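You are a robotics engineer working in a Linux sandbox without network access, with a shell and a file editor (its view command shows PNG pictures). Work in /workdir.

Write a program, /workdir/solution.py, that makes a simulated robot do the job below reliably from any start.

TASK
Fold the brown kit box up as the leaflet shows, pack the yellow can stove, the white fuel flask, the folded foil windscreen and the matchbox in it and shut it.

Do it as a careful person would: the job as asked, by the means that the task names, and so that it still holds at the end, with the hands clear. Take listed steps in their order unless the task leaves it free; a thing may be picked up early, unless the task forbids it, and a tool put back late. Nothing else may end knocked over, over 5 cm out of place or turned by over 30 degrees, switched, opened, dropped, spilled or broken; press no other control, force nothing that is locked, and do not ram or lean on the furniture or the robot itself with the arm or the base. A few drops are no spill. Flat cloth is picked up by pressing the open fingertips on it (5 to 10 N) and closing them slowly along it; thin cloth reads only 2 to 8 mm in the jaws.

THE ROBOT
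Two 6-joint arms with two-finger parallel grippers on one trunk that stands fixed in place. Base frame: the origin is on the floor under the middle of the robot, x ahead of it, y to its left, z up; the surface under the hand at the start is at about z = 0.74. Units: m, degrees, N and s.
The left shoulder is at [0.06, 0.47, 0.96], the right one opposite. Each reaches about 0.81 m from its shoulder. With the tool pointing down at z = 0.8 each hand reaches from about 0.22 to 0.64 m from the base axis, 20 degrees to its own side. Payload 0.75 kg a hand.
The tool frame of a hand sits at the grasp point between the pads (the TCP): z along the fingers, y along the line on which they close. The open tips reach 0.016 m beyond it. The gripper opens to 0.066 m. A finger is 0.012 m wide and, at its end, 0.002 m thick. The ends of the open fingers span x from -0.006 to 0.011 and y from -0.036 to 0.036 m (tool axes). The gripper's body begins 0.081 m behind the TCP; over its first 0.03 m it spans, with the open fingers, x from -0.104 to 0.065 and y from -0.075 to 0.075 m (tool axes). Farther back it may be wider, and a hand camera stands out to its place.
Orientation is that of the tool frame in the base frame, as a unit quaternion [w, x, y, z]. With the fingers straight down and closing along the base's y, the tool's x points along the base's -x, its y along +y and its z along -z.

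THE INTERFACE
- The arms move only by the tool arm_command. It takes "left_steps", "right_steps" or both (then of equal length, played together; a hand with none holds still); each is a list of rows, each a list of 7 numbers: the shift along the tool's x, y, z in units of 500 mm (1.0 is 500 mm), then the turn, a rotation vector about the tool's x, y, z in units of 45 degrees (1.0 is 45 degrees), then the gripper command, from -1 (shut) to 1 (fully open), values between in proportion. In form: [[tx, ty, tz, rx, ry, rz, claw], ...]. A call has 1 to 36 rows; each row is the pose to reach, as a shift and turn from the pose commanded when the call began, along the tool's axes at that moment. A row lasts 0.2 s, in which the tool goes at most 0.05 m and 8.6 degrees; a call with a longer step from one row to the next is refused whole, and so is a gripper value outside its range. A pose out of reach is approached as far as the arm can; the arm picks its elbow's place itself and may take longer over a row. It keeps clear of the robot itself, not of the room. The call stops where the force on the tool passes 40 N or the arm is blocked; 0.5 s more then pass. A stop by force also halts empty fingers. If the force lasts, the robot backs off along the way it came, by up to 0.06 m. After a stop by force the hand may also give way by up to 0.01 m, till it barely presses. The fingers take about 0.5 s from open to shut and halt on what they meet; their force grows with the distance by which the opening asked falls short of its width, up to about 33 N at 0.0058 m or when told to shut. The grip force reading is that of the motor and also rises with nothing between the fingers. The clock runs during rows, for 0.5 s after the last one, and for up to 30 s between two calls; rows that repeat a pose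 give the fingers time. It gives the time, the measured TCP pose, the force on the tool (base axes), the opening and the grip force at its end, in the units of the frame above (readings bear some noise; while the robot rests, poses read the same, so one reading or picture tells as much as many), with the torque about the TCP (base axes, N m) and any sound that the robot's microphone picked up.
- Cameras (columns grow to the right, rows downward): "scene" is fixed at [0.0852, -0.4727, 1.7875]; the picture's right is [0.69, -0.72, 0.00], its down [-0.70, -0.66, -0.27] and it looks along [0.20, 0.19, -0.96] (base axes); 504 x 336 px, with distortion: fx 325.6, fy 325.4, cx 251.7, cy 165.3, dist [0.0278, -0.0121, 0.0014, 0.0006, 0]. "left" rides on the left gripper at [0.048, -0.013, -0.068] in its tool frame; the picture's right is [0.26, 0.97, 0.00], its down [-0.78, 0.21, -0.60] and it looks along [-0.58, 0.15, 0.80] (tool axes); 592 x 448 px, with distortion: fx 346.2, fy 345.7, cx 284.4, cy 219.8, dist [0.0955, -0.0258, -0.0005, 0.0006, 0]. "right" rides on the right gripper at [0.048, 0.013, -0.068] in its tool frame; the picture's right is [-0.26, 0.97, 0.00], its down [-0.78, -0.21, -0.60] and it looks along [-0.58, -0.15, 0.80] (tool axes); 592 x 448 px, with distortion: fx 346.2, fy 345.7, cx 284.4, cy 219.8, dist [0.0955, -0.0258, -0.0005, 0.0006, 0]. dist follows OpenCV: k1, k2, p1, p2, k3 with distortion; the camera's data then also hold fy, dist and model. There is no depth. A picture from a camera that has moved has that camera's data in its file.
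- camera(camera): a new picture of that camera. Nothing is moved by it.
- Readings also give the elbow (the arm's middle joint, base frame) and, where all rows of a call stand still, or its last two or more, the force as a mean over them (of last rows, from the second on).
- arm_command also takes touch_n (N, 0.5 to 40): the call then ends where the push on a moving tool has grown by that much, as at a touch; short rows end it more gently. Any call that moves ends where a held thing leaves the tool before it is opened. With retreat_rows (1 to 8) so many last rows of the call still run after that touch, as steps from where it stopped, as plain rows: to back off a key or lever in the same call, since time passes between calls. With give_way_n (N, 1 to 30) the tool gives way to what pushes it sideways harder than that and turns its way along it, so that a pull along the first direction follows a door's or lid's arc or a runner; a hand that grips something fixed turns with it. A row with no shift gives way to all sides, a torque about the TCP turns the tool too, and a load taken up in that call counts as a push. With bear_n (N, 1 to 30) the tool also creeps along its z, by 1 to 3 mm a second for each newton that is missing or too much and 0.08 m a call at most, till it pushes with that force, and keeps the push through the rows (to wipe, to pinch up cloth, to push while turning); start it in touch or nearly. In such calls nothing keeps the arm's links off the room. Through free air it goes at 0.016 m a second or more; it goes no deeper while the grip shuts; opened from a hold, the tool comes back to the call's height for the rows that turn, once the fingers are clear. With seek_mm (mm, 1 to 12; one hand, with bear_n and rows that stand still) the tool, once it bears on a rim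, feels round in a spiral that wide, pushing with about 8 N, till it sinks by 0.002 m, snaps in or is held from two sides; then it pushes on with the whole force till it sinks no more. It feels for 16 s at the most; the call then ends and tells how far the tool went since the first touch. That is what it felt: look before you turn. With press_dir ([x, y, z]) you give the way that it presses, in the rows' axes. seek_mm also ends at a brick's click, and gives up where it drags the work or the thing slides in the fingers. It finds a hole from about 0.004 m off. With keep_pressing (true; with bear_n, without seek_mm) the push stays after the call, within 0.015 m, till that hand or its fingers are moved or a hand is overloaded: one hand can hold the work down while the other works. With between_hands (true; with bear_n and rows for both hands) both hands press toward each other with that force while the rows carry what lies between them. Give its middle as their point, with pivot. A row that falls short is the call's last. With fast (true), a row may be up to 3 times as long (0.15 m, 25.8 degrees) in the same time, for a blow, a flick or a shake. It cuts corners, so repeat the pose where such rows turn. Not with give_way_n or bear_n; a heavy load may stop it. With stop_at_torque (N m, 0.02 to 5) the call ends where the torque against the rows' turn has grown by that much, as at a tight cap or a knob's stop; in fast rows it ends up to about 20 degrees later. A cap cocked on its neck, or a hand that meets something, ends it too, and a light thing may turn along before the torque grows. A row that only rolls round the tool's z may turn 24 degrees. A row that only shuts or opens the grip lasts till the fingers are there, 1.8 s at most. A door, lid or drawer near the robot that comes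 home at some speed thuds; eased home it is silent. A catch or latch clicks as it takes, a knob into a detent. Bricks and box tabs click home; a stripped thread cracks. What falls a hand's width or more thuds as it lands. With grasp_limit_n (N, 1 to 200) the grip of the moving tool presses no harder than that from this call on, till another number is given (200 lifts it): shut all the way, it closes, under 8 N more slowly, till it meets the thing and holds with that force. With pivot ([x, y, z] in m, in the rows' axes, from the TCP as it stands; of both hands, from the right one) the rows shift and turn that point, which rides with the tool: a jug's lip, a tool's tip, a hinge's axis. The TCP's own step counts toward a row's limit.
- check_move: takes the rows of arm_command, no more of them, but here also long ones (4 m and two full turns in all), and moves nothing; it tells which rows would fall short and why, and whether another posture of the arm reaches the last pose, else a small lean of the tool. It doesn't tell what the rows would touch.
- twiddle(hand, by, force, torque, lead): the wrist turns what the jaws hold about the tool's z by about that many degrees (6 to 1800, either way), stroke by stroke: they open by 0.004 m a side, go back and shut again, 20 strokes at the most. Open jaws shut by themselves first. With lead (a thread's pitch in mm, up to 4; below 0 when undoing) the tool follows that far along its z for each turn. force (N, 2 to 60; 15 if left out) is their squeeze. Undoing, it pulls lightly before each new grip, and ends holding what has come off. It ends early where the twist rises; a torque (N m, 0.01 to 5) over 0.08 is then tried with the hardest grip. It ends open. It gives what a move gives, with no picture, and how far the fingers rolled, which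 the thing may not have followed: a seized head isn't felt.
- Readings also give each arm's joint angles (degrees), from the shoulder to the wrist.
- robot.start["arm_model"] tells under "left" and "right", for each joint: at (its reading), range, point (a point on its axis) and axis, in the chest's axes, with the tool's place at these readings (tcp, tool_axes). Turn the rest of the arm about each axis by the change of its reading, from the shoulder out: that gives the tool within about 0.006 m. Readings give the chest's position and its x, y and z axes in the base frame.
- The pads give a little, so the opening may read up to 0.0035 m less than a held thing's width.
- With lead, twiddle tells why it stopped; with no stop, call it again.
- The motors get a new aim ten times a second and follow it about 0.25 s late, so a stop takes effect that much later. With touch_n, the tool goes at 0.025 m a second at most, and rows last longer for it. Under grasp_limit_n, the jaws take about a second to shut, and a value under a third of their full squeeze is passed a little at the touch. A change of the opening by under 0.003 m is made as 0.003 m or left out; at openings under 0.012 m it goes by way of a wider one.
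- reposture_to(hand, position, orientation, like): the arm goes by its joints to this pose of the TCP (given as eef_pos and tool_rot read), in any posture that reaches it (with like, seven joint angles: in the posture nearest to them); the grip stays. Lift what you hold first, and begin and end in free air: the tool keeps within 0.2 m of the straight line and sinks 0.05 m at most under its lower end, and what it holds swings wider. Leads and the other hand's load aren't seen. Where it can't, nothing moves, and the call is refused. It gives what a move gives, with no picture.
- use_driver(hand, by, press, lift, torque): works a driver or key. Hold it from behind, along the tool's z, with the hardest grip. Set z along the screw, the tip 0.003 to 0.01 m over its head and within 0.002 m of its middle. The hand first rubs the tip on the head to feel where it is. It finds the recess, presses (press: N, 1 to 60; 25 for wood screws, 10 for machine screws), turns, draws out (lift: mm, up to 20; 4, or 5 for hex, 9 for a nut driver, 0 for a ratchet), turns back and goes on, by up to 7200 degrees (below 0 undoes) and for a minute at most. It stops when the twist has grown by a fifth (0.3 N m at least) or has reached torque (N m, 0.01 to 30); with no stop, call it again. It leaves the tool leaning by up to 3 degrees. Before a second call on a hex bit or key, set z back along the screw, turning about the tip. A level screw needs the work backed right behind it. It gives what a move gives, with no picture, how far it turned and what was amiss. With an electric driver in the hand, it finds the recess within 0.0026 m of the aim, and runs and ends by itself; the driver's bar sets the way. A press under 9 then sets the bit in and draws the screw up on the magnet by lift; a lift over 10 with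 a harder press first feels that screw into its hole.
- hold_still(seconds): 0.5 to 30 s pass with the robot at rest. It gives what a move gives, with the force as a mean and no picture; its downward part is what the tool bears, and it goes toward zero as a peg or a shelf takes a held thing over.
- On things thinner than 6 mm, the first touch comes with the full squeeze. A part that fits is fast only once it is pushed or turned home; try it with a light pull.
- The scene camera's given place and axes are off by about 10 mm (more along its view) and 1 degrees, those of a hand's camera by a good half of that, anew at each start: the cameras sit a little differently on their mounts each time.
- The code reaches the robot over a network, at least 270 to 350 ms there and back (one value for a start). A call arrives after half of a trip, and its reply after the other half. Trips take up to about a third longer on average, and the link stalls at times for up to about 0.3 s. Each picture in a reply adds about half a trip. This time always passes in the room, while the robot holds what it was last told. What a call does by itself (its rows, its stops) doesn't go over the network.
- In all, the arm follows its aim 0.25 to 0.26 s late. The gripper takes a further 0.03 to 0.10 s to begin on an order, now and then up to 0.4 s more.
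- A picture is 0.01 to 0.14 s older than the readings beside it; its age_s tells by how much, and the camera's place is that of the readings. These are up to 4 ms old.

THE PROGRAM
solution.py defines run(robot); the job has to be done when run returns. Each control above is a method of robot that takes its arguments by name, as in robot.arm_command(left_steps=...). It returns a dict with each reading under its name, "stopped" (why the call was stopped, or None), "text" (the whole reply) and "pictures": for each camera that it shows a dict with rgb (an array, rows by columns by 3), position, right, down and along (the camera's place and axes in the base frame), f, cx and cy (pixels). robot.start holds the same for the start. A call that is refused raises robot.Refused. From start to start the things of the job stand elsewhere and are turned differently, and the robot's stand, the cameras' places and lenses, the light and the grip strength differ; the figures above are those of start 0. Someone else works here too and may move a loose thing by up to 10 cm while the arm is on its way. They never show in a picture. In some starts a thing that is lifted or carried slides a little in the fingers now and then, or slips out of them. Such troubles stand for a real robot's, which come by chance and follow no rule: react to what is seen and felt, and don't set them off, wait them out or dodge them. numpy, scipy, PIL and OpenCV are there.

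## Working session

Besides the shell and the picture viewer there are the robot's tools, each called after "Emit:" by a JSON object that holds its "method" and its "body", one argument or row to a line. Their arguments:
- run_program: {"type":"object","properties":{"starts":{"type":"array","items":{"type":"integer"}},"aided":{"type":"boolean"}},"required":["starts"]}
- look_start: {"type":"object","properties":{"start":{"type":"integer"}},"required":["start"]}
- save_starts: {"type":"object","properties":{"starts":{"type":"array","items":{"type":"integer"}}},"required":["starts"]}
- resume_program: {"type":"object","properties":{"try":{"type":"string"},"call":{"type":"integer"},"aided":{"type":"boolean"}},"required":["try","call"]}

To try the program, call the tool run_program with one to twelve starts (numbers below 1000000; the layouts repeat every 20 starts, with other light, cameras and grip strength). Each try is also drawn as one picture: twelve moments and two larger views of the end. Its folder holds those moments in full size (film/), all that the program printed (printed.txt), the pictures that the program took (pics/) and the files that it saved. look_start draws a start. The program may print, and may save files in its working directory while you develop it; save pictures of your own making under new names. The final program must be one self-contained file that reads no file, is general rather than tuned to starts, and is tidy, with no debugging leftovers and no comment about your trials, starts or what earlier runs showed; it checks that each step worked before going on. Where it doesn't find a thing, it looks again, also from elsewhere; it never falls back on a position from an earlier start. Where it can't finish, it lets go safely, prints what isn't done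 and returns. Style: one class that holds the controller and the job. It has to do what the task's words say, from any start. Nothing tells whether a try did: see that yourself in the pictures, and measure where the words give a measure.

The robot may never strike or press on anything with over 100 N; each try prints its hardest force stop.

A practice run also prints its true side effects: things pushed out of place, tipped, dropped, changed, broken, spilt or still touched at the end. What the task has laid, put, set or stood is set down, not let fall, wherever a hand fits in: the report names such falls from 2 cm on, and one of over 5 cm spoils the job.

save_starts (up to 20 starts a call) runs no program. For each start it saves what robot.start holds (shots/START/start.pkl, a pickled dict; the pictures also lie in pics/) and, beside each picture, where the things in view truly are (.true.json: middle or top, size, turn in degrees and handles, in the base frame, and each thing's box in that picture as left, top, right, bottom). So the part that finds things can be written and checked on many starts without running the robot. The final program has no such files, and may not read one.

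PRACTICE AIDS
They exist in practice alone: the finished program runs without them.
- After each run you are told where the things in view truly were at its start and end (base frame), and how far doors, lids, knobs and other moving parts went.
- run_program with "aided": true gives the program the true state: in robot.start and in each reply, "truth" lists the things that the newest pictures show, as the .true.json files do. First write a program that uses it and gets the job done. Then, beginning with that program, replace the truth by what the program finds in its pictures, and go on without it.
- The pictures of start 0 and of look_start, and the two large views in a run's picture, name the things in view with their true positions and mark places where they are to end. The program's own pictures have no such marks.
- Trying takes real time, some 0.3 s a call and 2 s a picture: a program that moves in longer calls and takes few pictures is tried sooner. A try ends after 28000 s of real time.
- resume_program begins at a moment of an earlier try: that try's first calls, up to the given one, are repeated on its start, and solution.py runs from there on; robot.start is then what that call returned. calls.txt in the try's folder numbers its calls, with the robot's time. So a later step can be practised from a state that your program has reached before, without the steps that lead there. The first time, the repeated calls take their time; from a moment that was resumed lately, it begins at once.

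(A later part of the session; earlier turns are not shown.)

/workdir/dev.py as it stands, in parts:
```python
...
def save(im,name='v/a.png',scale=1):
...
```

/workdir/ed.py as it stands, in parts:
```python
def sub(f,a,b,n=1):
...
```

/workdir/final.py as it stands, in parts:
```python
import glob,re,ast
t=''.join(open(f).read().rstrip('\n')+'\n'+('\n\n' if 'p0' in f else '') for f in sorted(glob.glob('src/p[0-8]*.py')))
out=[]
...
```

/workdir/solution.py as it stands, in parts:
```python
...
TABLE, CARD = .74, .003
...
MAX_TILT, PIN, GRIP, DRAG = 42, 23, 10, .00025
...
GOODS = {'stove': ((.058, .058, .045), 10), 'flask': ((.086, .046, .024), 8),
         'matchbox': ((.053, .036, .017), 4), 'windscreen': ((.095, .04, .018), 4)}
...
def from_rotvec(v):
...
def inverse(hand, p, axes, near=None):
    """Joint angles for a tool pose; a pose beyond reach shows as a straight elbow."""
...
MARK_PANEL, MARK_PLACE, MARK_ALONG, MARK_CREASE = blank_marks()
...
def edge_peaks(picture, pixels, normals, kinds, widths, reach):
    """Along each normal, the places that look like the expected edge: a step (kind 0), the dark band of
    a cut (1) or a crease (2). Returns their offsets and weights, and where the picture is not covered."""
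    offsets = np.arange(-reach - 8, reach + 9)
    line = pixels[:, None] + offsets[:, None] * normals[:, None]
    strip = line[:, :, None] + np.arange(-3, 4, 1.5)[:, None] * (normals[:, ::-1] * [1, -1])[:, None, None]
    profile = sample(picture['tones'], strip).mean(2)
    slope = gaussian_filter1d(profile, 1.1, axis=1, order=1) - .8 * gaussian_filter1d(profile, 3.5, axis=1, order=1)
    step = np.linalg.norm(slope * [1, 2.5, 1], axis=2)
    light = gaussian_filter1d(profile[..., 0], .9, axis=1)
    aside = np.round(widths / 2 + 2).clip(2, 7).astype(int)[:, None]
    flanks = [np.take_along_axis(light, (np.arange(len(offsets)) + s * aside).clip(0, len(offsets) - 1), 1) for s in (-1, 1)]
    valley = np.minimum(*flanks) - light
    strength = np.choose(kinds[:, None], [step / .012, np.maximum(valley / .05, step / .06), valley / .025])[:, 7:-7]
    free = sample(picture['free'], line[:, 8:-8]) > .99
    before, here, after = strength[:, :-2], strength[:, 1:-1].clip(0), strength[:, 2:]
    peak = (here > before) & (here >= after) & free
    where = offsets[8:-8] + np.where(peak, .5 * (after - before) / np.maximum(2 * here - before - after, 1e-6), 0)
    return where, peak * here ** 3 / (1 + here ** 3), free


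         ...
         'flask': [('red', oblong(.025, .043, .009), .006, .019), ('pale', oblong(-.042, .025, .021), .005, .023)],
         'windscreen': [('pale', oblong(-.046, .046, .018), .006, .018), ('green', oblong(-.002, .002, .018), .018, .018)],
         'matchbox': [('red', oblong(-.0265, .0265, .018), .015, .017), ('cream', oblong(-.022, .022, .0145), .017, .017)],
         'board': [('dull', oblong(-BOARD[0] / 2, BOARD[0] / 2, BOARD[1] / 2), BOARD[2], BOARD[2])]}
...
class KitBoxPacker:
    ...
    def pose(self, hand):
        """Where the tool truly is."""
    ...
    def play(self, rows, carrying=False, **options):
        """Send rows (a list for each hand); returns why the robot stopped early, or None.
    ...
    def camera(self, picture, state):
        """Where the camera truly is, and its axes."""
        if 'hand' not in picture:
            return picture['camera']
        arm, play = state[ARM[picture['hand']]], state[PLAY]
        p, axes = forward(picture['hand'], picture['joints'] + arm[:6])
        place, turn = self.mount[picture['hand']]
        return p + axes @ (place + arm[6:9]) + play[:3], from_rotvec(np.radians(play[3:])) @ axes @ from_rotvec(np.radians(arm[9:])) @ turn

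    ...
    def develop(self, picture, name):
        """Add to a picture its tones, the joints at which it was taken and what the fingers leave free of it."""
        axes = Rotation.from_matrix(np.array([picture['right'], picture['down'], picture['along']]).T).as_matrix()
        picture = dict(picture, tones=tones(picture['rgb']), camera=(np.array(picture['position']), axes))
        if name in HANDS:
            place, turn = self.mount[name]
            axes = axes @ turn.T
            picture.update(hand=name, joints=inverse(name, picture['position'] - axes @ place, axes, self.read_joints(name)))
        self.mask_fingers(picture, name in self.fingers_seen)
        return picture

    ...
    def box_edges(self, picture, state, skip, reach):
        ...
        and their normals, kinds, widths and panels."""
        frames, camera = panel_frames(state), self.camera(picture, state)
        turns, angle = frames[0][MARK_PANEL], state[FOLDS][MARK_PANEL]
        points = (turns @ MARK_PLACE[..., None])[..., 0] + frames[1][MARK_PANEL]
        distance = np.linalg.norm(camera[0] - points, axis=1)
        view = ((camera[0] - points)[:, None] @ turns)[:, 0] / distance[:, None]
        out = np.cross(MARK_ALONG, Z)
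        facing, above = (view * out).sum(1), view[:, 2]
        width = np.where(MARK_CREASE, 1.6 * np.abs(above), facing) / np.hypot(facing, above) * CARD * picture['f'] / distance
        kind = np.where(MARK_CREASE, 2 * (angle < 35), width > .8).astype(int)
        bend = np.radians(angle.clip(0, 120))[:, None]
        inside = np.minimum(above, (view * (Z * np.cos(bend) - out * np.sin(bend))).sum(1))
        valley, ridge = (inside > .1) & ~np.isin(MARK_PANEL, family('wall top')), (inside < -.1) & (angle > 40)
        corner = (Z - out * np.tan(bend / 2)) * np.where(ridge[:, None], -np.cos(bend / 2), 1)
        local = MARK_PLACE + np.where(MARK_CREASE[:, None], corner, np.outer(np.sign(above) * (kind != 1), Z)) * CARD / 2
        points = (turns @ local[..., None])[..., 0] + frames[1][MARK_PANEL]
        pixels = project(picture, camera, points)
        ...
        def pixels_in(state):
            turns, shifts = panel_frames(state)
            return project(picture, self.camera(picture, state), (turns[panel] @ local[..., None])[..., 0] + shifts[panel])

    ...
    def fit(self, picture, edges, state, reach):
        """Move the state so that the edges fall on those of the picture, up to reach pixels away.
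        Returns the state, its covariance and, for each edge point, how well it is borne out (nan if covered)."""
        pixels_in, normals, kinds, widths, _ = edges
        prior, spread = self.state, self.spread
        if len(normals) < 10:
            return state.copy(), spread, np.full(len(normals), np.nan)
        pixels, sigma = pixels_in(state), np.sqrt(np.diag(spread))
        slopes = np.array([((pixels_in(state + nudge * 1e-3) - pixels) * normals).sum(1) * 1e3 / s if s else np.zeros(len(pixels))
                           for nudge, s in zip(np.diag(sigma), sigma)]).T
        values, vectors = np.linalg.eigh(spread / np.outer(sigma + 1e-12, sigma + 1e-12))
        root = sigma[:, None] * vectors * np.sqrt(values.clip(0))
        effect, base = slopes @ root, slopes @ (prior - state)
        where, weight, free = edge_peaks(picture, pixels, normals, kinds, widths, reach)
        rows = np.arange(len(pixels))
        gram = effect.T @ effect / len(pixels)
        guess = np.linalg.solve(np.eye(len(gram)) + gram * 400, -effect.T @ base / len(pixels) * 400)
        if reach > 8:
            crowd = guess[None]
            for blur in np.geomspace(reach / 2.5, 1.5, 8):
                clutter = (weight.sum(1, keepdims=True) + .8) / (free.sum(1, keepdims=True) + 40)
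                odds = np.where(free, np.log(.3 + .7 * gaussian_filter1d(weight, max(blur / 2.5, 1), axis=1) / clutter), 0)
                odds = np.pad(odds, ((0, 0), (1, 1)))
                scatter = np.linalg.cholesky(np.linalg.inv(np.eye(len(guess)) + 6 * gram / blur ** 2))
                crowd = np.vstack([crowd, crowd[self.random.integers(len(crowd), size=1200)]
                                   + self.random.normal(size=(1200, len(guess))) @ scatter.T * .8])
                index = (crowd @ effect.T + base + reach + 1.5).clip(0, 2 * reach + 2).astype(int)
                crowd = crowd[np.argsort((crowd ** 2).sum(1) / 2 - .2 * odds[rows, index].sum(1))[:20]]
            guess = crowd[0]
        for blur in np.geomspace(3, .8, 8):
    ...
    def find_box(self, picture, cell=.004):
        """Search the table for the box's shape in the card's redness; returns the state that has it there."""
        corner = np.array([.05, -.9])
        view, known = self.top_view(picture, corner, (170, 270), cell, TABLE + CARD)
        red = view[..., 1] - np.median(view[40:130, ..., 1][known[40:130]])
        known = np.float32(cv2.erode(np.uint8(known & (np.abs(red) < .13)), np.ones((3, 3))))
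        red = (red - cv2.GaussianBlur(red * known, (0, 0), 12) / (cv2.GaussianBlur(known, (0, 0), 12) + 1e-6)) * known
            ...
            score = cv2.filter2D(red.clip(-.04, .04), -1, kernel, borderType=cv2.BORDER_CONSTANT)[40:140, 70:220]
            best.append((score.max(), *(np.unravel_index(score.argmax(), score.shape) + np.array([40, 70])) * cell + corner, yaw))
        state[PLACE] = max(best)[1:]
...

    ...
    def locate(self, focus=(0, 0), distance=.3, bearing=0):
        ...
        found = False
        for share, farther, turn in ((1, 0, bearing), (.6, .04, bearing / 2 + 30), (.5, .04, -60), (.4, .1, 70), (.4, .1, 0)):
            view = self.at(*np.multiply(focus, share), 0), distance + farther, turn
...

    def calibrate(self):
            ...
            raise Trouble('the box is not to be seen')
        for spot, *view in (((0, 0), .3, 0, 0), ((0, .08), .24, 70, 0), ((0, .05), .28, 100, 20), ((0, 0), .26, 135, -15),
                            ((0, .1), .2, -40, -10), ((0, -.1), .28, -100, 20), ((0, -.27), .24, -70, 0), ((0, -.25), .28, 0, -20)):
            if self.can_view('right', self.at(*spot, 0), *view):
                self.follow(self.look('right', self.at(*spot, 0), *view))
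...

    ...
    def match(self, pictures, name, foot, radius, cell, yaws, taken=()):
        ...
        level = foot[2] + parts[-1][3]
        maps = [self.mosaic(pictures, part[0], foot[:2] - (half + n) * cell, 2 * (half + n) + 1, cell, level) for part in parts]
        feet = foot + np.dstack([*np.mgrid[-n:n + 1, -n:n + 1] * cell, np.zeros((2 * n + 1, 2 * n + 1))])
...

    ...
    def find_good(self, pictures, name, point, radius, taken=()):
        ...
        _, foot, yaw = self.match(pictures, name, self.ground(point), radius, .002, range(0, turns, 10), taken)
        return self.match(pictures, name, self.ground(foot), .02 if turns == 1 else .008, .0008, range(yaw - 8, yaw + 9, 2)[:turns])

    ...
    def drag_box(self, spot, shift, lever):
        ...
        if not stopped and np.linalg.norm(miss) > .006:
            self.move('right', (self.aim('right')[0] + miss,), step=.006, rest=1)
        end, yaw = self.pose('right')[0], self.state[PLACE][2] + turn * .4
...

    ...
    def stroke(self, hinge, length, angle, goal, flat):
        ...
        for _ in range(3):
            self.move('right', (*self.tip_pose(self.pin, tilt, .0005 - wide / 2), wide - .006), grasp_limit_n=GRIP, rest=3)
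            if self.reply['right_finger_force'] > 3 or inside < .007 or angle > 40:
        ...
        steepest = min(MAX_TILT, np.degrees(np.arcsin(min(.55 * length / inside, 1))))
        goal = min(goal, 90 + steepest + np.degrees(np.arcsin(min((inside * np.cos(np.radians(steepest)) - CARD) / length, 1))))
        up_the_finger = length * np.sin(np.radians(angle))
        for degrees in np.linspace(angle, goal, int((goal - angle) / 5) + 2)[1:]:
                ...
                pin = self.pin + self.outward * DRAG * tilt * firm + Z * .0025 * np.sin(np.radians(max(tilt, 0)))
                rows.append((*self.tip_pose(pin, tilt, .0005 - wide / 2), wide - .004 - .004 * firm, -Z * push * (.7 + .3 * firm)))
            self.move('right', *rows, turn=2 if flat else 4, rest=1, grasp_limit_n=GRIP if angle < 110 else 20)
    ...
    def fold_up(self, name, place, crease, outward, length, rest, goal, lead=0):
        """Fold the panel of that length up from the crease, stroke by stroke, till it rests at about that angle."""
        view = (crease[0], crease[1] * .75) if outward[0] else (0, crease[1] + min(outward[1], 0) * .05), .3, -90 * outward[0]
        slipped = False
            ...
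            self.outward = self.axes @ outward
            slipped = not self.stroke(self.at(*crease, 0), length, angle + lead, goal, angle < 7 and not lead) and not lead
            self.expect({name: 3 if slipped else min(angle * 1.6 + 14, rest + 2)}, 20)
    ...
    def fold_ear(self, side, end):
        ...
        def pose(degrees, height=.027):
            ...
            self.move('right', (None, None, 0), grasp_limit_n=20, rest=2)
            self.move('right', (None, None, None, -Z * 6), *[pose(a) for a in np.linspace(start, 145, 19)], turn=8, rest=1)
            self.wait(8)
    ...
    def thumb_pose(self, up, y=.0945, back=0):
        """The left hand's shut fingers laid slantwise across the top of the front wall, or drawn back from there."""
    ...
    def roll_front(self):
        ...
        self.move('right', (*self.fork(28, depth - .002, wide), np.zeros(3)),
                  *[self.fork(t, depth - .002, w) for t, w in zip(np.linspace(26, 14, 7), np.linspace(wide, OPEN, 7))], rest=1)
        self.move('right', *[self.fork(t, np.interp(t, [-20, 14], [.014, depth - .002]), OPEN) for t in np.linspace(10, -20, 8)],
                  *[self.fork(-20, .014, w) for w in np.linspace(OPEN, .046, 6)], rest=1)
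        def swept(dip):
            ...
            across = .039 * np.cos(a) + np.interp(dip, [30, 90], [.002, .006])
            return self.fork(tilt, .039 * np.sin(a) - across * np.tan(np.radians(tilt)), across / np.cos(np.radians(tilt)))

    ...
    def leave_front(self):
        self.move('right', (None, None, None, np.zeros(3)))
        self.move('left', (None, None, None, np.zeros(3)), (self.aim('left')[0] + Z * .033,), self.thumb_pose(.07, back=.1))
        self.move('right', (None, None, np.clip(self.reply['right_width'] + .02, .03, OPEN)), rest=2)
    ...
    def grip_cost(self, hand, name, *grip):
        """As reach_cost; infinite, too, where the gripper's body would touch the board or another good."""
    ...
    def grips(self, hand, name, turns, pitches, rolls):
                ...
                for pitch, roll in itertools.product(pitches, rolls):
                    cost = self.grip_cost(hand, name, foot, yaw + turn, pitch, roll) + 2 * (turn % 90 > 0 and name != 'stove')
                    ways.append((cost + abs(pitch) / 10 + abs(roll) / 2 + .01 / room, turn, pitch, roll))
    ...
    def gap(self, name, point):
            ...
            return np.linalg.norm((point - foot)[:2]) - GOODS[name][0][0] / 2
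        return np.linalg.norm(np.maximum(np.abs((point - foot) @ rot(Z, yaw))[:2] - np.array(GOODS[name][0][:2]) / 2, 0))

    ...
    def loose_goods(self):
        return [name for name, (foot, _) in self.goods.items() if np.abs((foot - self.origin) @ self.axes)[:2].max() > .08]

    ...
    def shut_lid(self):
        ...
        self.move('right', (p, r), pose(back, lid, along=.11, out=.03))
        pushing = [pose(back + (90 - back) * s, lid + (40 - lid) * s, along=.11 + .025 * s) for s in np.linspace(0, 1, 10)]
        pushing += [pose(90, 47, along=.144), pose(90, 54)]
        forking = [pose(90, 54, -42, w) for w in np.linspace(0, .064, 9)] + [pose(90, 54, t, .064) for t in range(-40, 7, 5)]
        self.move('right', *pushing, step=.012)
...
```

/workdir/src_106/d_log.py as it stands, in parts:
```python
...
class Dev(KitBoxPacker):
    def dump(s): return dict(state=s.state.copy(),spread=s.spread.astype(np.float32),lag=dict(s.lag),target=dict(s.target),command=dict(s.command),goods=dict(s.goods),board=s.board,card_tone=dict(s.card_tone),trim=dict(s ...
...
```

```bash
cd /workdir && cp solution.py /tmp/before.py && cat > ed51.py <<'E'
import glob,re
from ed import *
B=[" for s in (-1, 1)]"," ('green', oblong"," ('cream', oblong"," joints=inverse("," (turns[panel] @ local"," if s else np.zeros"," np.log(.3 + .7 * gaussian"," *(np.unravel_index(score"," (.4, .1, 70), (.4"," for part in parts]"," range(yaw - 8"," grasp_limit_n=GRIP, rest=3"," -Z * push * (.7"," angle < 7 and not lead)"," turn=8, rest=1"," for t, w in zip(np.linspace(26"," for t in np.linspace(10, -20"," across / np.cos(np.radians(tilt)))"," self.thumb_pose(.07, back=.1))"," if np.abs((foot - self.origin)"," for s in np.linspace(0, 1, 10)]"," step=.006, rest=1)"," - np.array(GOODS[name][0][:2]) /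 2, 0))"," rest=1)"]
sub('p2',"""        return p + axes @ (place + arm[6:9]) + play[:3], from_rotvec(np.radians(play[3:])) @ axes @ from_rotvec(np.radians(arm[9:])) @ turn""",
"""        return (p + axes @ (place + arm[6:9]) + play[:3],
                from_rotvec(np.radians(play[3:])) @ axes @ from_rotvec(np.radians(arm[9:])) @ turn)""")
sub('p2',"""        width = np.where(MARK_CREASE, 1.6 * np.abs(above), facing) / np.hypot(facing, above) * CARD * picture['f'] / distance""",
"""        width = (np.where(MARK_CREASE, 1.6 * np.abs(above), facing) / np.hypot(facing, above)
                 * CARD * picture['f'] / distance)""")
sub('p2',"""        for spot, *view in (((0, 0), .3, 0, 0), ((0, .08), .24, 70, 0), ((0, .05), .28, 100, 20), ((0, 0), .26, 135, -15),
                            ((0, .1), .2, -40, -10), ((0, -.1), .28, -100, 20), ((0, -.27), .24, -70, 0), ((0, -.25), .28, 0, -20)):""",
"""        for spot, *view in (((0, 0), .3, 0, 0), ((0, .08), .24, 70, 0), ((0, .05), .28, 100, 20),
                            ((0, 0), .26, 135, -15), ((0, .1), .2, -40, -10), ((0, -.1), .28, -100, 20),
                            ((0, -.27), .24, -70, 0), ((0, -.25), .28, 0, -20)):""")
sub('p4',"""        goal = min(goal, 90 + steepest + np.degrees(np.arcsin(min((inside * np.cos(np.radians(steepest)) - CARD) / length, 1))))""",
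"""        goal = min(goal, 90 + steepest
                   + np.degrees(np.arcsin(min((inside * np.cos(np.radians(steepest)) - CARD) / length, 1))))""")
sub('p4',"""        view = (crease[0], crease[1] * .75) if outward[0] else (0, crease[1] + min(outward[1], 0) * .05), .3, -90 * outward[0]""",
"""        view = ((crease[0], crease[1] * .75) if outward[0] else (0, crease[1] + min(outward[1], 0) * .05),
                .3, -90 * outward[0])""")
sub('p6',"""cost = self.grip_cost(hand, name, foot, yaw + turn, pitch, roll) + 2 * (turn % 90 > 0 and name != 'stove')""",
"""cost = (self.grip_cost(hand, name, foot, yaw + turn, pitch, roll)
                            + 2 * (turn % 90 > 0 and name != 'stove'))""")
sub('p7',"""forking = [pose(90, 54, -42, w) for w in np.linspace(0, .064, 9)] + [pose(90, 54, t, .064) for t in range(-40, 7, 5)]""",
"""forking = ([pose(90, 54, -42, w) for w in np.linspace(0, .064, 9)]
                   + [pose(90, 54, t, .064) for t in range(-40, 7, 5)])""")
for f in glob.glob('src/p[0-8]*.py'):
    out=[]
    for l in open(f).read().split('\n'):
        if len(l)>120:
            b=next(b for b in B if b in l); i=l.rindex(b); st=[]
            for j,ch in enumerate(l[:i]):
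                if ch in '([{': st.append(j)
                elif ch in ')]}' and st: st.pop()
            l=l[:i]+'\n'+' '*st[-1]+l[i:]; print(l)
        out.append(l)
    open(f,'w').write('\n'.join(out))
E
PYTHONPATH=/workdir python3 ed51.py | cut -c1-125; python3 final.py; python3 -c "
import ast; print(ast.dump(ast.parse(open('/tmp/before.py').read()))==ast.dump(ast.parse(open('/workdir/solution.py').read())))"; timeout 300 python3 fake.py solution.py | tail -4; cp solution.py final_v1.py
```

```text
        maps = [self.mosaic(pictures, part[0], foot[:2] - (half + n) * cell, 2 * (half + n) + 1, cell, level)
                for part in parts]
        return self.match(pictures, name, self.ground(foot), .02 if turns == 1 else .008, .0008,
                          range(yaw - 8, yaw + 9, 2)[:turns])
                  *[self.fork(t, depth - .002, w)
                    for t, w in zip(np.linspace(26, 14, 7), np.linspace(wide, OPEN, 7))], rest=1)
        self.move('right', *[self.fork(t, np.interp(t, [-20, 14], [.014, depth - .002]), OPEN)
                             for t in np.linspace(10, -20, 8)],
            return self.fork(tilt, .039 * np.sin(a) - across * np.tan(np.radians(tilt)),
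                             across / np.cos(np.radians(tilt)))
        self.move('left', (None, None, None, np.zeros(3)), (self.aim('left')[0] + Z * .033,),
                  self.thumb_pose(.07, back=.1))
            picture.update(hand=name,
                           joints=inverse(name, picture['position'] - axes @ place, axes, self.read_joints(name)))
260 125 flanks = [np.take_along_axis(light, (np.arange(len(offsets)) + s * aside).clip(0, len(offsets) - 1), 1) for s in (-1, 1)]
287 123 'windscreen': [('pale', oblong(-.046, .046, .018), .006, .018), ('green', oblong(-.002, .002, .018), .018, .018)],
288 123 'matchbox': [('red', oblong(-.0265, .0265, .018), .015, .017), ('cream', oblong(-.022, .022, .0145), .017, .017)],
542 125 picture.update(hand=name, joints=inverse(name, picture['position'] - axes @ place, axes, self.read_joints(name)))
572 121 local = MARK_PLACE + np.where(MARK_CREASE[:, None], corner, np.outer(np.sign(above) * (kind != 1), Z)) * CARD / 2
584 123 return project(picture, self.camera(picture, state), (turns[panel] @ local[..., None])[..., 0] + shifts[panel])
607 130 slopes = np.array([((pixels_in(state + nudge * 1e-3) - pixels) * normals).sum(1) * 1e3 / s if s else np.zeros(len(pixels))
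620 123 odds = np.where(free, np.log(.3 + .7 * gaussian_filter1d(weight, max(blur / 2.5, 1), axis=1) / clutter), 0)
732 130 best.append((score.max(), *(np.unravel_index(score.argmax(), score.shape) + np.array([40, 70])) * cell + corner, yaw))
789 126 for share, farther, turn in ((1, 0, bearing), (.6, .04, bearing / 2 + 30), (.5, .04, -60), (.4, .1, 70), (.4, .1, 0)):
1098 123 self.move('right', (*self.tip_pose(self.pin, tilt, .0005 - wide / 2), wide - .006), grasp_limit_n=GRIP, rest=3)
1123 131 rows.append((*self.tip_pose(pin, tilt, .0005 - wide / 2), wide - .004 - .004 * firm, -Z * push * (.7 + .3 * firm)))
1149 123 slipped = not self.stroke(self.at(*crease, 0), length, angle + lead, goal, angle < 7 and not lead) and not lead
1175 123 self.move('right', (None, None, None, -Z * 6), *[pose(a) for a in np.linspace(start, 145, 19)], turn=8, rest=1)
1362 121 return np.linalg.norm(np.maximum(np.abs((point - foot) @ rot(Z, yaw))[:2] - np.array(GOODS[name][0][:2]) / 2, 0))
1470 123 return [name for name, (foot, _) in self.goods.items() if np.abs((foot - self.origin) @ self.axes)[:2].max() > .08]
1546 123 pushing = [pose(back + (90 - back) * s, lid + (40 - lid) * s, along=.11 + .025 * s) for s in np.linspace(0, 1, 10)]
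1563 125 self.move('right', *[pose(90, 81, t, w) for t, w in zip(np.linspace(46, 0, 10), np.linspace(.034, .04, 10))], rest=1)
1564 128 self.move('right', *[pose(90, 81, -3, w) for w in np.linspace(.04, .016, 5)], pose(90, 90, -3, .016), step=.006, rest=1)
unused ['__init__', 'INTER_LINEAR', 'MORPH_ELLIPSE', 'BORDER_CONSTANT'] 1657
True
Could not pack the goods: test
The box is folded, packed and shut.
980 5307
Traceback (most recent call last):
  File "/workdir/ed51.py", line 31, in <module>
    b=next(b for b in B if b in l); i=l.rindex(b); st=[]
StopIteration
```

```bash
cd /workdir && python3 - <<'E'
t=open('ed51.py').read()
t=t[:t.index("sub('p2'")].replace('B=[','B=[" np.outer(np.sign(above)",')+t[t.index("for f in glob"):].replace('; print(l)','')
open('ed52.py','w').write(t)
E
PYTHONPATH=/workdir python3 ed52.py; python3 final.py; python3 -c "
import ast; print(ast.dump(ast.parse(open('/tmp/before.py').read()))==ast.dump(ast.parse(open('/workdir/solution.py').read())))"; cp solution.py final_v1.py
```

```text
unused ['INTER_LINEAR', 'BORDER_CONSTANT', '__init__', 'MORPH_ELLIPSE'] 1676
True
```

```bash
cd /workdir && for d in runs/099_* runs/10[0-6]_*; do echo $d $(date -r $d/solution.py +%H:%M) $(date -r $d/out.txt +%H:%M 2>/dev/null) $(date -r $d +%H:%M) $(tail -1 $d/calls.txt 2>/dev/null| cut -d' ' -f1,2); done
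```

```text
runs/099_start1 05:42 05:43 07:04 41 71.8
runs/099_start110 05:42 05:43 07:04 42 68.4
runs/099_start23 05:42 05:43 07:04 40 68.4
runs/099_start44 05:42 05:43 07:04 36 61.5
runs/099_start67 05:42 05:43 07:04 36 62.5
runs/099_start88 05:42 05:43 07:04 38 66.6
runs/100_start23 05:50 06:40 07:04 872 1832.3
runs/100_start44 05:50 06:11 07:04 601 1167.3
runs/101_start23 21:13 23:28 07:05 1148 2545.7
runs/101_start44 21:13 22:38 07:05 1411 3204.7
runs/101_start67 21:13 22:22 07:05 1347 2800.3
runs/101_start88 21:13 22:23 07:05 1226 2767.9
runs/102_start29 07:13 07:22 07:22 272 542.5
runs/102_start32 07:13 07:21 07:21 229 446.5
runs/102_start67 07:13 07:25 07:25 363 741.0
runs/103_start122 07:30 08:26 08:27 1075 2417.3
runs/103_start136 07:30 08:22 08:23 1119 2536.6
runs/103_start149 07:30 08:22 08:23 1167 2469.6
runs/104_start131 08:33 08:38 08:38 132 310.4
runs/104_start138 08:33 09:21 09:22 982 2230.0
runs/104_start145 08:33 09:27 09:28 1150 2588.1
runs/105_start169 09:35 10:29 10:30 1093 2567.0
runs/105_start171 09:35 10:48 10:49 1305 2934.4
runs/105_start179 09:35 10:37 10:38 1095 2564.9
runs/106_start193 11:04 18:51 18:54 2021 3969.8
runs/106_start194 11:04 12:13 12:14 1085 2466.8
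runs/106_start195 11:04 11:12 11:12 166 381.2
```

Emit:
{"method": "run_program", "body": {
  "starts": [200,212,215]
}}

```text
start 200: the program ran to its end; ended at 3835 s after 1554 calls; force stops 1, the hardest at 51 N; side effects: none; picture: runs/111_start200/film.png
truly, at the start (base frame, m): brown kit box middle [0.336, -0.356, 0.741], turned 166.0 degrees; yellow can stove middle [0.32, 0.075, 0.772], turned 30.0 degrees; brown kit box inside top [0.336, -0.357, 0.743], turned 166.0 degrees; white fuel flask middle [0.4, 0.016, 0.761], turned 30.0 degrees; folded foil windscreen middle [0.441, -0.058, 0.758], turned 30.0 degrees; matchbox middle [0.394, 0.117, 0.757], turned 120.0 degrees; kit goods board middle [0.397, 0.021, 0.75], turned 30.0 degrees; brown kit box left side middle [0.456, -0.385, 0.741], turned to 0.0 degrees (shut 90.0, open 0.0); brown kit box left front ear middle [0.484, -0.266, 0.741], turned to -0.0 degrees (shut 90.0, open 0.0); box leaflet middle [0.67, -0.423, 0.873], turned -82.0 degrees; brown kit box left back ear middle [0.426, -0.504, 0.741], turned to 0.0 degrees (shut 90.0, open 0.0); brown kit box front wall middle [0.365, -0.236, 0.741], turned to -0.0 degrees (shut 90.0, open 0.0); brown kit box wall top middle [0.372, -0.207, 0.741], turned to -0.0 degrees (shut 90.0, open 0.0); brown kit box back wall middle [0.307, -0.476, 0.741], turned to -0.0 degrees (shut 90.0, open 0.0); brown kit box inner wall middle [0.379, -0.178, 0.741], turned to -0.0 degrees (shut 90.0, open 0.0); brown kit box right side middle [0.216, -0.327, 0.741], turned to 0.0 degrees (shut 90.0, open 0.0)
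truly, at the end (base frame, m): brown kit box middle [0.374, -0.281, 0.741], turned 176.0 degrees; yellow can stove middle [0.315, -0.289, 0.766], turned -52.0 degrees; brown kit box inside top [0.374, -0.282, 0.743], turned 176.0 degrees; white fuel flask middle [0.405, -0.308, 0.755], turned 15.0 degrees; folded foil windscreen middle [0.401, -0.243, 0.752], turned -2.0 degrees; matchbox middle [0.321, -0.242, 0.751], turned 178.0 degrees; brown kit box lid flap middle [0.363, -0.462, 0.943], turned to 69.2 degrees (shut 90.0, open 0.0); brown kit box lid middle [0.363, -0.454, 0.842], turned to 59.6 degrees (shut 90.0, open 0.0); brown kit box right lid wing middle [0.274, -0.429, 0.852], turned to 94.0 degrees (shut 90.0, open 0.0); brown kit box left lid wing middle [0.455, -0.441, 0.852], turned to 92.8 degrees (shut 90.0, open 0.0); brown kit box back wall middle [0.366, -0.403, 0.748], turned to 14.0 degrees (shut 90.0, open 0.0); brown kit box right back ear middle [0.301, -0.363, 0.768], turned to 102.1 degrees (shut 90.0, open 0.0); brown kit box left back ear middle [0.437, -0.372, 0.768], turned to 102.7 degrees (shut 90.0, open 0.0); brown kit box right side middle [0.278, -0.275, 0.768], turned to 89.4 degrees (shut 90.0, open 0.0); brown kit box left side middle [0.471, -0.287, 0.768], turned to 89.1 degrees (shut 90.0, open 0.0); brown kit box wall top middle [0.38, -0.188, 0.795], turned to 76.9 degrees (shut 90.0, open 0.0)
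truly, parts that move: brown kit box left side turns from 90 (shut) to 0 (open) degrees: 0 at the start, 0 to 147.6 on the way, 89.1 at the end; brown kit box left front ear turns from 90 (shut) to 0 (open) degrees: -0 at the start, -27.4 to 139.2 on the way, 89.6 at the end; brown kit box left back ear turns from 90 (shut) to 0 (open) degrees: 0 at the start, -27.8 to 141.7 on the way, 102.7 at the end; brown kit box front wall turns from 90 (shut) to 0 (open) degrees: -0 at the start, -0.1 to 101 on the way, 89.6 at the end; brown kit box wall top turns from 90 (shut) to 0 (open) degrees: -0 at the start, -0 to 83.2 on the way, 76.9 at the end; brown kit box back wall turns from 90 (shut) to 0 (open) degrees: -0 at the start, -2.7 to 79.7 on the way, 14 at the end; brown kit box inner wall turns from 90 (shut) to 0 (open) degrees: -0 at the start, -0 to 155 on the way, 102.1 at the end; brown kit box right side turns from 90 (shut) to 0 (open) degrees: 0 at the start, 0 to 147.3 on the way, 89.4 at the end
Could not shut the lid: the lid is not shut
Could not shut the lid: the lid is not shut
Could not shut the lid: the lid is not shut
Not done: shut the lid

start 212: the program ran to its end; ended at 2624 s after 1135 calls; force stops 2, the hardest at 40 N; side effects: none; picture: runs/111_start212/film.png
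truly, at the start (base frame, m): brown kit box middle [0.474, -0.259, 0.741], turned 157.0 degrees; yellow can stove middle [0.599, 0.075, 0.772], turned -105.0 degrees; brown kit box inside top [0.473, -0.261, 0.743], turned 157.0 degrees; white fuel flask middle [0.501, 0.06, 0.761], turned -105.0 degrees; folded foil windscreen middle [0.419, 0.083, 0.758], turned -105.0 degrees; matchbox middle [0.576, -0.007, 0.757], turned -15.0 degrees; brown kit box right side middle [0.36, -0.212, 0.741], turned to 0.0 degrees (shut 90.0, open 0.0); brown kit box right front ear middle [0.408, -0.099, 0.741], turned to -0.0 degrees (shut 90.0, open 0.0); brown kit box right back ear middle [0.313, -0.325, 0.741], turned to 0.0 degrees (shut 90.0, open 0.0); brown kit box front wall middle [0.521, -0.146, 0.741], turned to -0.0 degrees (shut 90.0, open 0.0); brown kit box wall top middle [0.533, -0.118, 0.741], turned to -0.0 degrees (shut 90.0, open 0.0); brown kit box back wall middle [0.426, -0.373, 0.741], turned to -0.0 degrees (shut 90.0, open 0.0); brown kit box inner wall middle [0.544, -0.091, 0.741], turned to -0.0 degrees (shut 90.0, open 0.0); kit goods board middle [0.506, 0.059, 0.75], turned -105.0 degrees; brown kit box left side middle [0.587, -0.307, 0.741], turned to 0.0 degrees (shut 90.0, open 0.0); brown kit box left front ear middle [0.635, -0.194, 0.741], turned to -0.0 degrees (shut 90.0, open 0.0)
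truly, at the end (base frame, m): brown kit box inside top [0.378, -0.295, 0.743], turned -180.0 degrees; white fuel flask middle [0.407, -0.334, 0.755], turned -178.0 degrees; brown kit box back wall middle [0.379, -0.391, 0.768], turned to 87.7 degrees (shut 90.0, open 0.0); brown kit box lid middle [0.378, -0.3, 0.794], turned to 92.7 degrees (shut 90.0, open 0.0); brown kit box right lid wing middle [0.287, -0.297, 0.773], turned to 93.6 degrees (shut 90.0, open 0.0); brown kit box right side middle [0.281, -0.294, 0.768], turned to 89.3 degrees (shut 90.0, open 0.0); brown kit box left side middle [0.475, -0.292, 0.768], turned to 89.5 degrees (shut 90.0, open 0.0); brown kit box wall top middle [0.377, -0.2, 0.795], turned to 80.7 degrees (shut 90.0, open 0.0); brown kit box inner wall middle [0.377, -0.203, 0.77], turned to 98.4 degrees (shut 90.0, open 0.0); brown kit box front wall middle [0.377, -0.196, 0.768], turned to 89.5 degrees (shut 90.0, open 0.0); kit goods board middle [0.506, 0.059, 0.75], turned -105.0 degrees; box leaflet middle [0.767, -0.417, 0.873], turned -100.0 degrees
truly, parts that move: brown kit box right side turns from 90 (shut) to 0 (open) degrees: 0 at the start, 0 to 148.1 on the way, 89.3 at the end; brown kit box right front ear turns from 90 (shut) to 0 (open) degrees: -0 at the start, -27.8 to 138.6 on the way, 89.6 at the end; brown kit box right back ear turns from 90 (shut) to 0 (open) degrees: 0 at the start, -27.9 to 135.4 on the way, 89.6 at the end; brown kit box front wall turns from 90 (shut) to 0 (open) degrees: -0 at the start, -0.1 to 91.4 on the way, 89.5 at the end; brown kit box wall top turns from 90 (shut) to 0 (open) degrees: -0 at the start, -0.8 to 86.1 on the way, 80.7 at the end; brown kit box back wall turns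 from 90 (shut) to 0 (open) degrees: -0 at the start, -3.4 to 87.7 on the way, 87.7 at the end; brown kit box inner wall turns from 90 (shut) to 0 (open) degrees: -0 at the start, -0 to 155 on the way, 98.4 at the end; brown kit box left side turns from 90 (shut) to 0 (open) degrees: 0 at the start, 0 to 147.3 on the way, 89.5 at the end
The box is folded, packed and shut.

start 215: the program ran to its end; ended at 2462 s after 1081 calls; force stops 2, the hardest at 44 N; side effects: none; picture: runs/111_start215/film.png
truly, at the start (base frame, m): brown kit box middle [0.414, -0.28, 0.741], turned 166.0 degrees; yellow can stove middle [0.344, 0.195, 0.772], turned 24.0 degrees; brown kit box inside top [0.413, -0.281, 0.743], turned 166.0 degrees; white fuel flask middle [0.417, 0.129, 0.761], turned 24.0 degrees; folded foil windscreen middle [0.452, 0.052, 0.758], turned 24.0 degrees; matchbox middle [0.421, 0.23, 0.757], turned 114.0 degrees; kit goods board middle [0.415, 0.134, 0.75], turned 24.0 degrees; brown kit box right front ear middle [0.324, -0.131, 0.741], turned to -0.0 degrees (shut 90.0, open 0.0); brown kit box right side middle [0.294, -0.25, 0.741], turned to 0.0 degrees (shut 90.0, open 0.0); brown kit box front wall middle [0.443, -0.16, 0.741], turned to -0.0 degrees (shut 90.0, open 0.0); brown kit box wall top middle [0.451, -0.131, 0.741], turned to -0.0 degrees (shut 90.0, open 0.0); brown kit box inner wall middle [0.458, -0.102, 0.741], turned to -0.0 degrees (shut 90.0, open 0.0); brown kit box right back ear middle [0.265, -0.369, 0.741], turned to 0.0 degrees (shut 90.0, open 0.0); brown kit box left front ear middle [0.563, -0.19, 0.741], turned to -0.0 degrees (shut 90.0, open 0.0); brown kit box back wall middle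 [0.384, -0.399, 0.741], turned to -0.0 degrees (shut 90.0, open 0.0); brown kit box left side middle [0.533, -0.309, 0.741], turned to 0.0 degrees (shut 90.0, open 0.0)
truly, at the end (base frame, m): folded foil windscreen middle [0.408, -0.257, 0.752], turned 178.0 degrees; brown kit box back wall middle [0.37, -0.392, 0.768], turned to 87.7 degrees (shut 90.0, open 0.0); brown kit box lid middle [0.373, -0.301, 0.793], turned to 93.0 degrees (shut 90.0, open 0.0); brown kit box right lid wing middle [0.282, -0.294, 0.773], turned to 92.1 degrees (shut 90.0, open 0.0); brown kit box right side middle [0.277, -0.291, 0.768], turned to 89.4 degrees (shut 90.0, open 0.0); kit goods board middle [0.415, 0.134, 0.75], turned 24.0 degrees; brown kit box left side middle [0.47, -0.298, 0.768], turned to 89.4 degrees (shut 90.0, open 0.0); brown kit box wall top middle [0.377, -0.201, 0.795], turned to 79.7 degrees (shut 90.0, open 0.0); brown kit box inner wall middle [0.377, -0.204, 0.77], turned to 99.4 degrees (shut 90.0, open 0.0); green camp t-shirt middle [0.661, -0.66, 0.775], its own corners (two of the hem, then the upper outer ends) [[0.742, -0.664, 0.742], [0.666, -0.683, 0.741], [0.645, -0.561, 0.741], [0.722, -0.733, 0.743]], the middle of its top edge [0.57, -0.607, 0.742], 17% lying open; box leaflet middle [0.721, -0.278, 0.873], turned -78.0 degrees
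truly, parts that move: brown kit box right front ear turns from 90 (shut) to 0 (open) degrees: -0 at the start, -31 to 136 on the way, 89.6 at the end; brown kit box right side turns from 90 (shut) to 0 (open) degrees: 0 at the start, 0 to 149 on the way, 89.4 at the end; brown kit box front wall turns from 90 (shut) to 0 (open) degrees: -0 at the start, -0.1 to 90.6 on the way, 89.6 at the end; brown kit box wall top turns from 90 (shut) to 0 (open) degrees: -0 at the start, -0 to 85.5 on the way, 79.7 at the end; brown kit box inner wall turns from 90 (shut) to 0 (open) degrees: -0 at the start, -0 to 154.9 on the way, 99.4 at the end; brown kit box right back ear turns from 90 (shut) to 0 (open) degrees: 0 at the start, -31.4 to 138.3 on the way, 89.6 at the end; brown kit box left front ear turns from 90 (shut) to 0 (open) degrees: -0 at the start, -27.9 to 138.9 on the way, 89.6 at the end; brown kit box back wall turns from 90 (shut) to 0 (open) degrees: -0 at the start, -2.3 to 87.7 on the way, 87.7 at the end
The box is folded, packed and shut.
```

```bash
cd /workdir; ls runs/111_start200 runs/111_start200/film; ls runs/111_start200/pics | grep png | sort -n | tail -150 | tr '\n' ' ' | sed 's/.png//g;s/_right/r/g;s/_left/l/g'; cmp solution.py final_v1.py
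```

```text
runs/111_start200:
calls.txt
film
film.png
pics
printed.txt
solution.py

runs/111_start200/film:
00_0s.png
01_76s.png
02_166s.png
03_421s.png
04_718s.png
05_982s.png
06_1344s.png
07_1837s.png
08_2390s.png
09_2941s.png
10_3436s.png
11_3835s.png
036l 039l 043r 058r 092r 113r 133r 147r 157r 182r 193r 215r 238r 241r 249r 276r 292r 312r 329r 331r 344r 351r 353r 364r 366r 378r 380r 392r 394r 401r 424r 450r 466r 481r 500r 508r 525r 527r 541r 556r 572r 587r 595r 610r 612r 623r 633r 637l 639l 668r 708r 717r 725r 749r 775r 791r 810r 817r 833r 835r 859r 883r 900r 907r 926r 943r 950r 953r 960r 985r 1001r 1020r 1039r 1041r 1045l 1047l 1049l 1051l 1054r 1056r 1061r 1074r 1076r 1081r 1094r 1096r 1102r 1114l 1119l 1135r 1138r 1143r 1157r 1159r 1161r 1163r 1170r 1180r 1192r 1209r 1216r 1218r 1225r 1235r 1237r 1239r 1241r 1257r 1259r 1269r 1283r 1285r 1294r 1309r 1311r 1321r 1335r 1344r 1353r 1367r 1369r 1378r 1393r 1395r 1404r 1419r 1421r 1430r 1445r 1447r 1454r 1463r 1478r 1486r 1495r 1511r 1513r 1522r 1537r 1539r 1546r 1555r 1570r 1572r 1579r 1589r 1603r 1605r 1614r 1629r 
```

View /workdir/runs/111_start200/film.png

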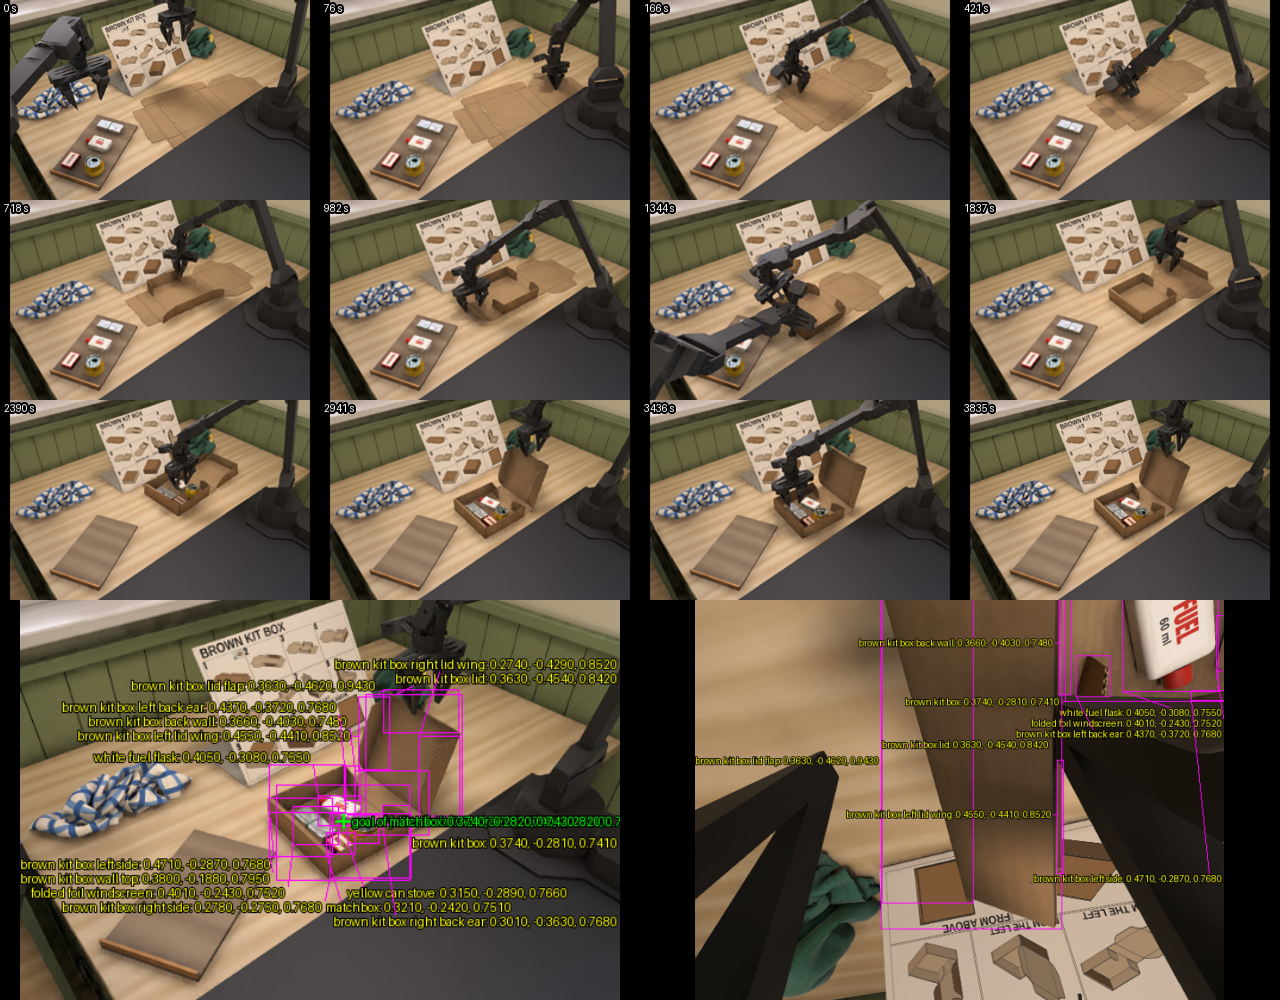

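```bash
cd /workdir && python3 - <<'E'
from PIL import Image,ImageDraw
N=(1216,1218,1225,1235,1237,1239,1241,1257,1269)
o=Image.new('RGB',(1500,1134))
for i,n in enumerate(N):
    m=Image.open(f'runs/111_start200/pics/{n}_right.png').rotate(180).resize((500,378)); ImageDraw.Draw(m).text((5,5),str(n),fill='yellow'); o.paste(m,(i%3*500,i//3*378))
o.save('v/a.png')
E
sed -n 1135,1215p runs/111_start200/calls.txt | awk '{printf "%s %.1f %s; ", $1,$2-p,substr($4,1,3); p=$2}'; echo; cat runs/111_start200/pics/1235_right.json | tr -d ' \n' | cut -c1-600; echo; tail -58 runs/111_start215/calls.txt | awk '{printf "%s %.1f %s; ", $1,$2-p,substr($4,1,3); p=$2}'
```

```text
1135 2547.5 rep; 1136 0.3 cam; 1137 7.0 arm; 1138 1.7 arm; 1139 2.2 arm; 1140 1.6 arm; 1141 2.4 arm; 1142 4.9 arm; 1143 0.3 cam; 1144 3.3 arm; 1145 0.4 cam; 1146 4.5 arm; 1147 1.6 arm; 1148 2.1 arm; 1149 1.6 arm; 1150 2.2 arm; 1151 4.3 arm; 1152 0.3 cam; 1153 3.6 arm; 1154 4.5 arm; 1155 1.6 arm; 1156 1.3 arm; 1157 1.2 arm; 1158 2.2 arm; 1159 1.9 arm; 1160 1.6 arm; 1161 1.9 arm; 1162 0.3 cam; 1163 3.1 arm; 1164 0.4 cam; 1165 5.0 arm; 1166 0.3 cam; 1167 7.0 arm; 1168 0.3 cam; 1169 4.4 arm; 1170 2.5 arm; 1171 4.2 arm; 1172 4.8 arm; 1173 3.3 arm; 1174 3.7 arm; 1175 2.8 arm; 1176 4.3 arm; 1177 3.0 arm; 1178 2.9 arm; 1179 1.2 arm; 1180 15.9 hol; 1181 5.0 arm; 1182 1.7 arm; 1183 0.3 cam; 1184 1.3 arm; 1185 0.3 cam; 1186 4.5 arm; 1187 4.4 arm; 1188 1.7 arm; 1189 1.2 arm; 1190 1.3 arm; 1191 2.2 arm; 1192 1.8 arm; 1193 1.7 arm; 1194 1.8 arm; 1195 0.4 cam; 1196 4.2 arm; 1197 2.6 arm; 1198 5.9 arm; 1199 4.8 arm; 1200 3.3 arm; 1201 3.6 arm; 1202 2.9 arm; 1203 4.2 arm; 1204 3.2 arm; 1205 2.8 arm; 1206 15.9 hol; 1207 5.0 arm; 1208 1.7 arm; 1209 0.3 cam; 1210 1.2 arm; 1211 0.4 cam; 1212 3.6 arm; 1213 4.3 arm; 1214 1.7 arm; 1215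 1.2 arm; 
{"position":[0.2227,-0.3237,1.084],"right":[0.2747,0.9599,-0.0551],"down":[0.7491,-0.1778,0.6382],"along":[0.6028,-0.2166,-0.768],"f":346.2,"cx":284.4,"cy":219.8,"fy":345.7,"dist":[0.0955,-0.0258,-0.0005,0.0006,0],"model":"radial","age_s":0.027}

1024 2290.7 arm; 1025 1.2 arm; 1026 1.9 arm; 1027 1.2 arm; 1028 2.3 arm; 1029 1.6 arm; 1030 2.2 arm; 1031 1.7 arm; 1032 0.3 cam; 1033 4.2 arm; 1034 0.3 cam; 1035 4.0 arm; 1036 0.4 cam; 1037 2.1 arm; 1038 0.3 cam; 1039 3.7 arm; 1040 1.6 arm; 1041 2.1 arm; 1042 3.2 arm; 1043 2.2 arm; 1044 4.9 arm; 1045 0.3 cam; 1046 3.7 arm; 1047 4.2 arm; 1048 1.7 arm; 1049 1.2 arm; 1050 2.3 arm; 1051 1.8 arm; 1052 1.6 arm; 1053 1.7 arm; 1054 0.3 cam; 1055 2.6 arm; 1056 1.9 arm; 1057 3.0 arm; 1058 5.1 arm; 1059 4.7 arm; 1060 4.6 arm; 1061 10.8 hol; 1062 6.6 arm; 1063 1.7 arm; 1064 1.9 arm; 1065 2.0 arm; 1066 0.4 cam; 1067 3.4 arm; 1068 3.4 arm; 1069 7.5 arm; 1070 4.8 arm; 1071 3.3 arm; 1072 3.6 arm; 1073 2.9 arm; 1074 4.3 arm; 1075 3.0 arm; 1076 2.9 arm; 1077 15.8 hol; 1078 5.0 arm; 1079 1.7 arm; 1080 0.4 cam; 1081 3.7 arm; 
```

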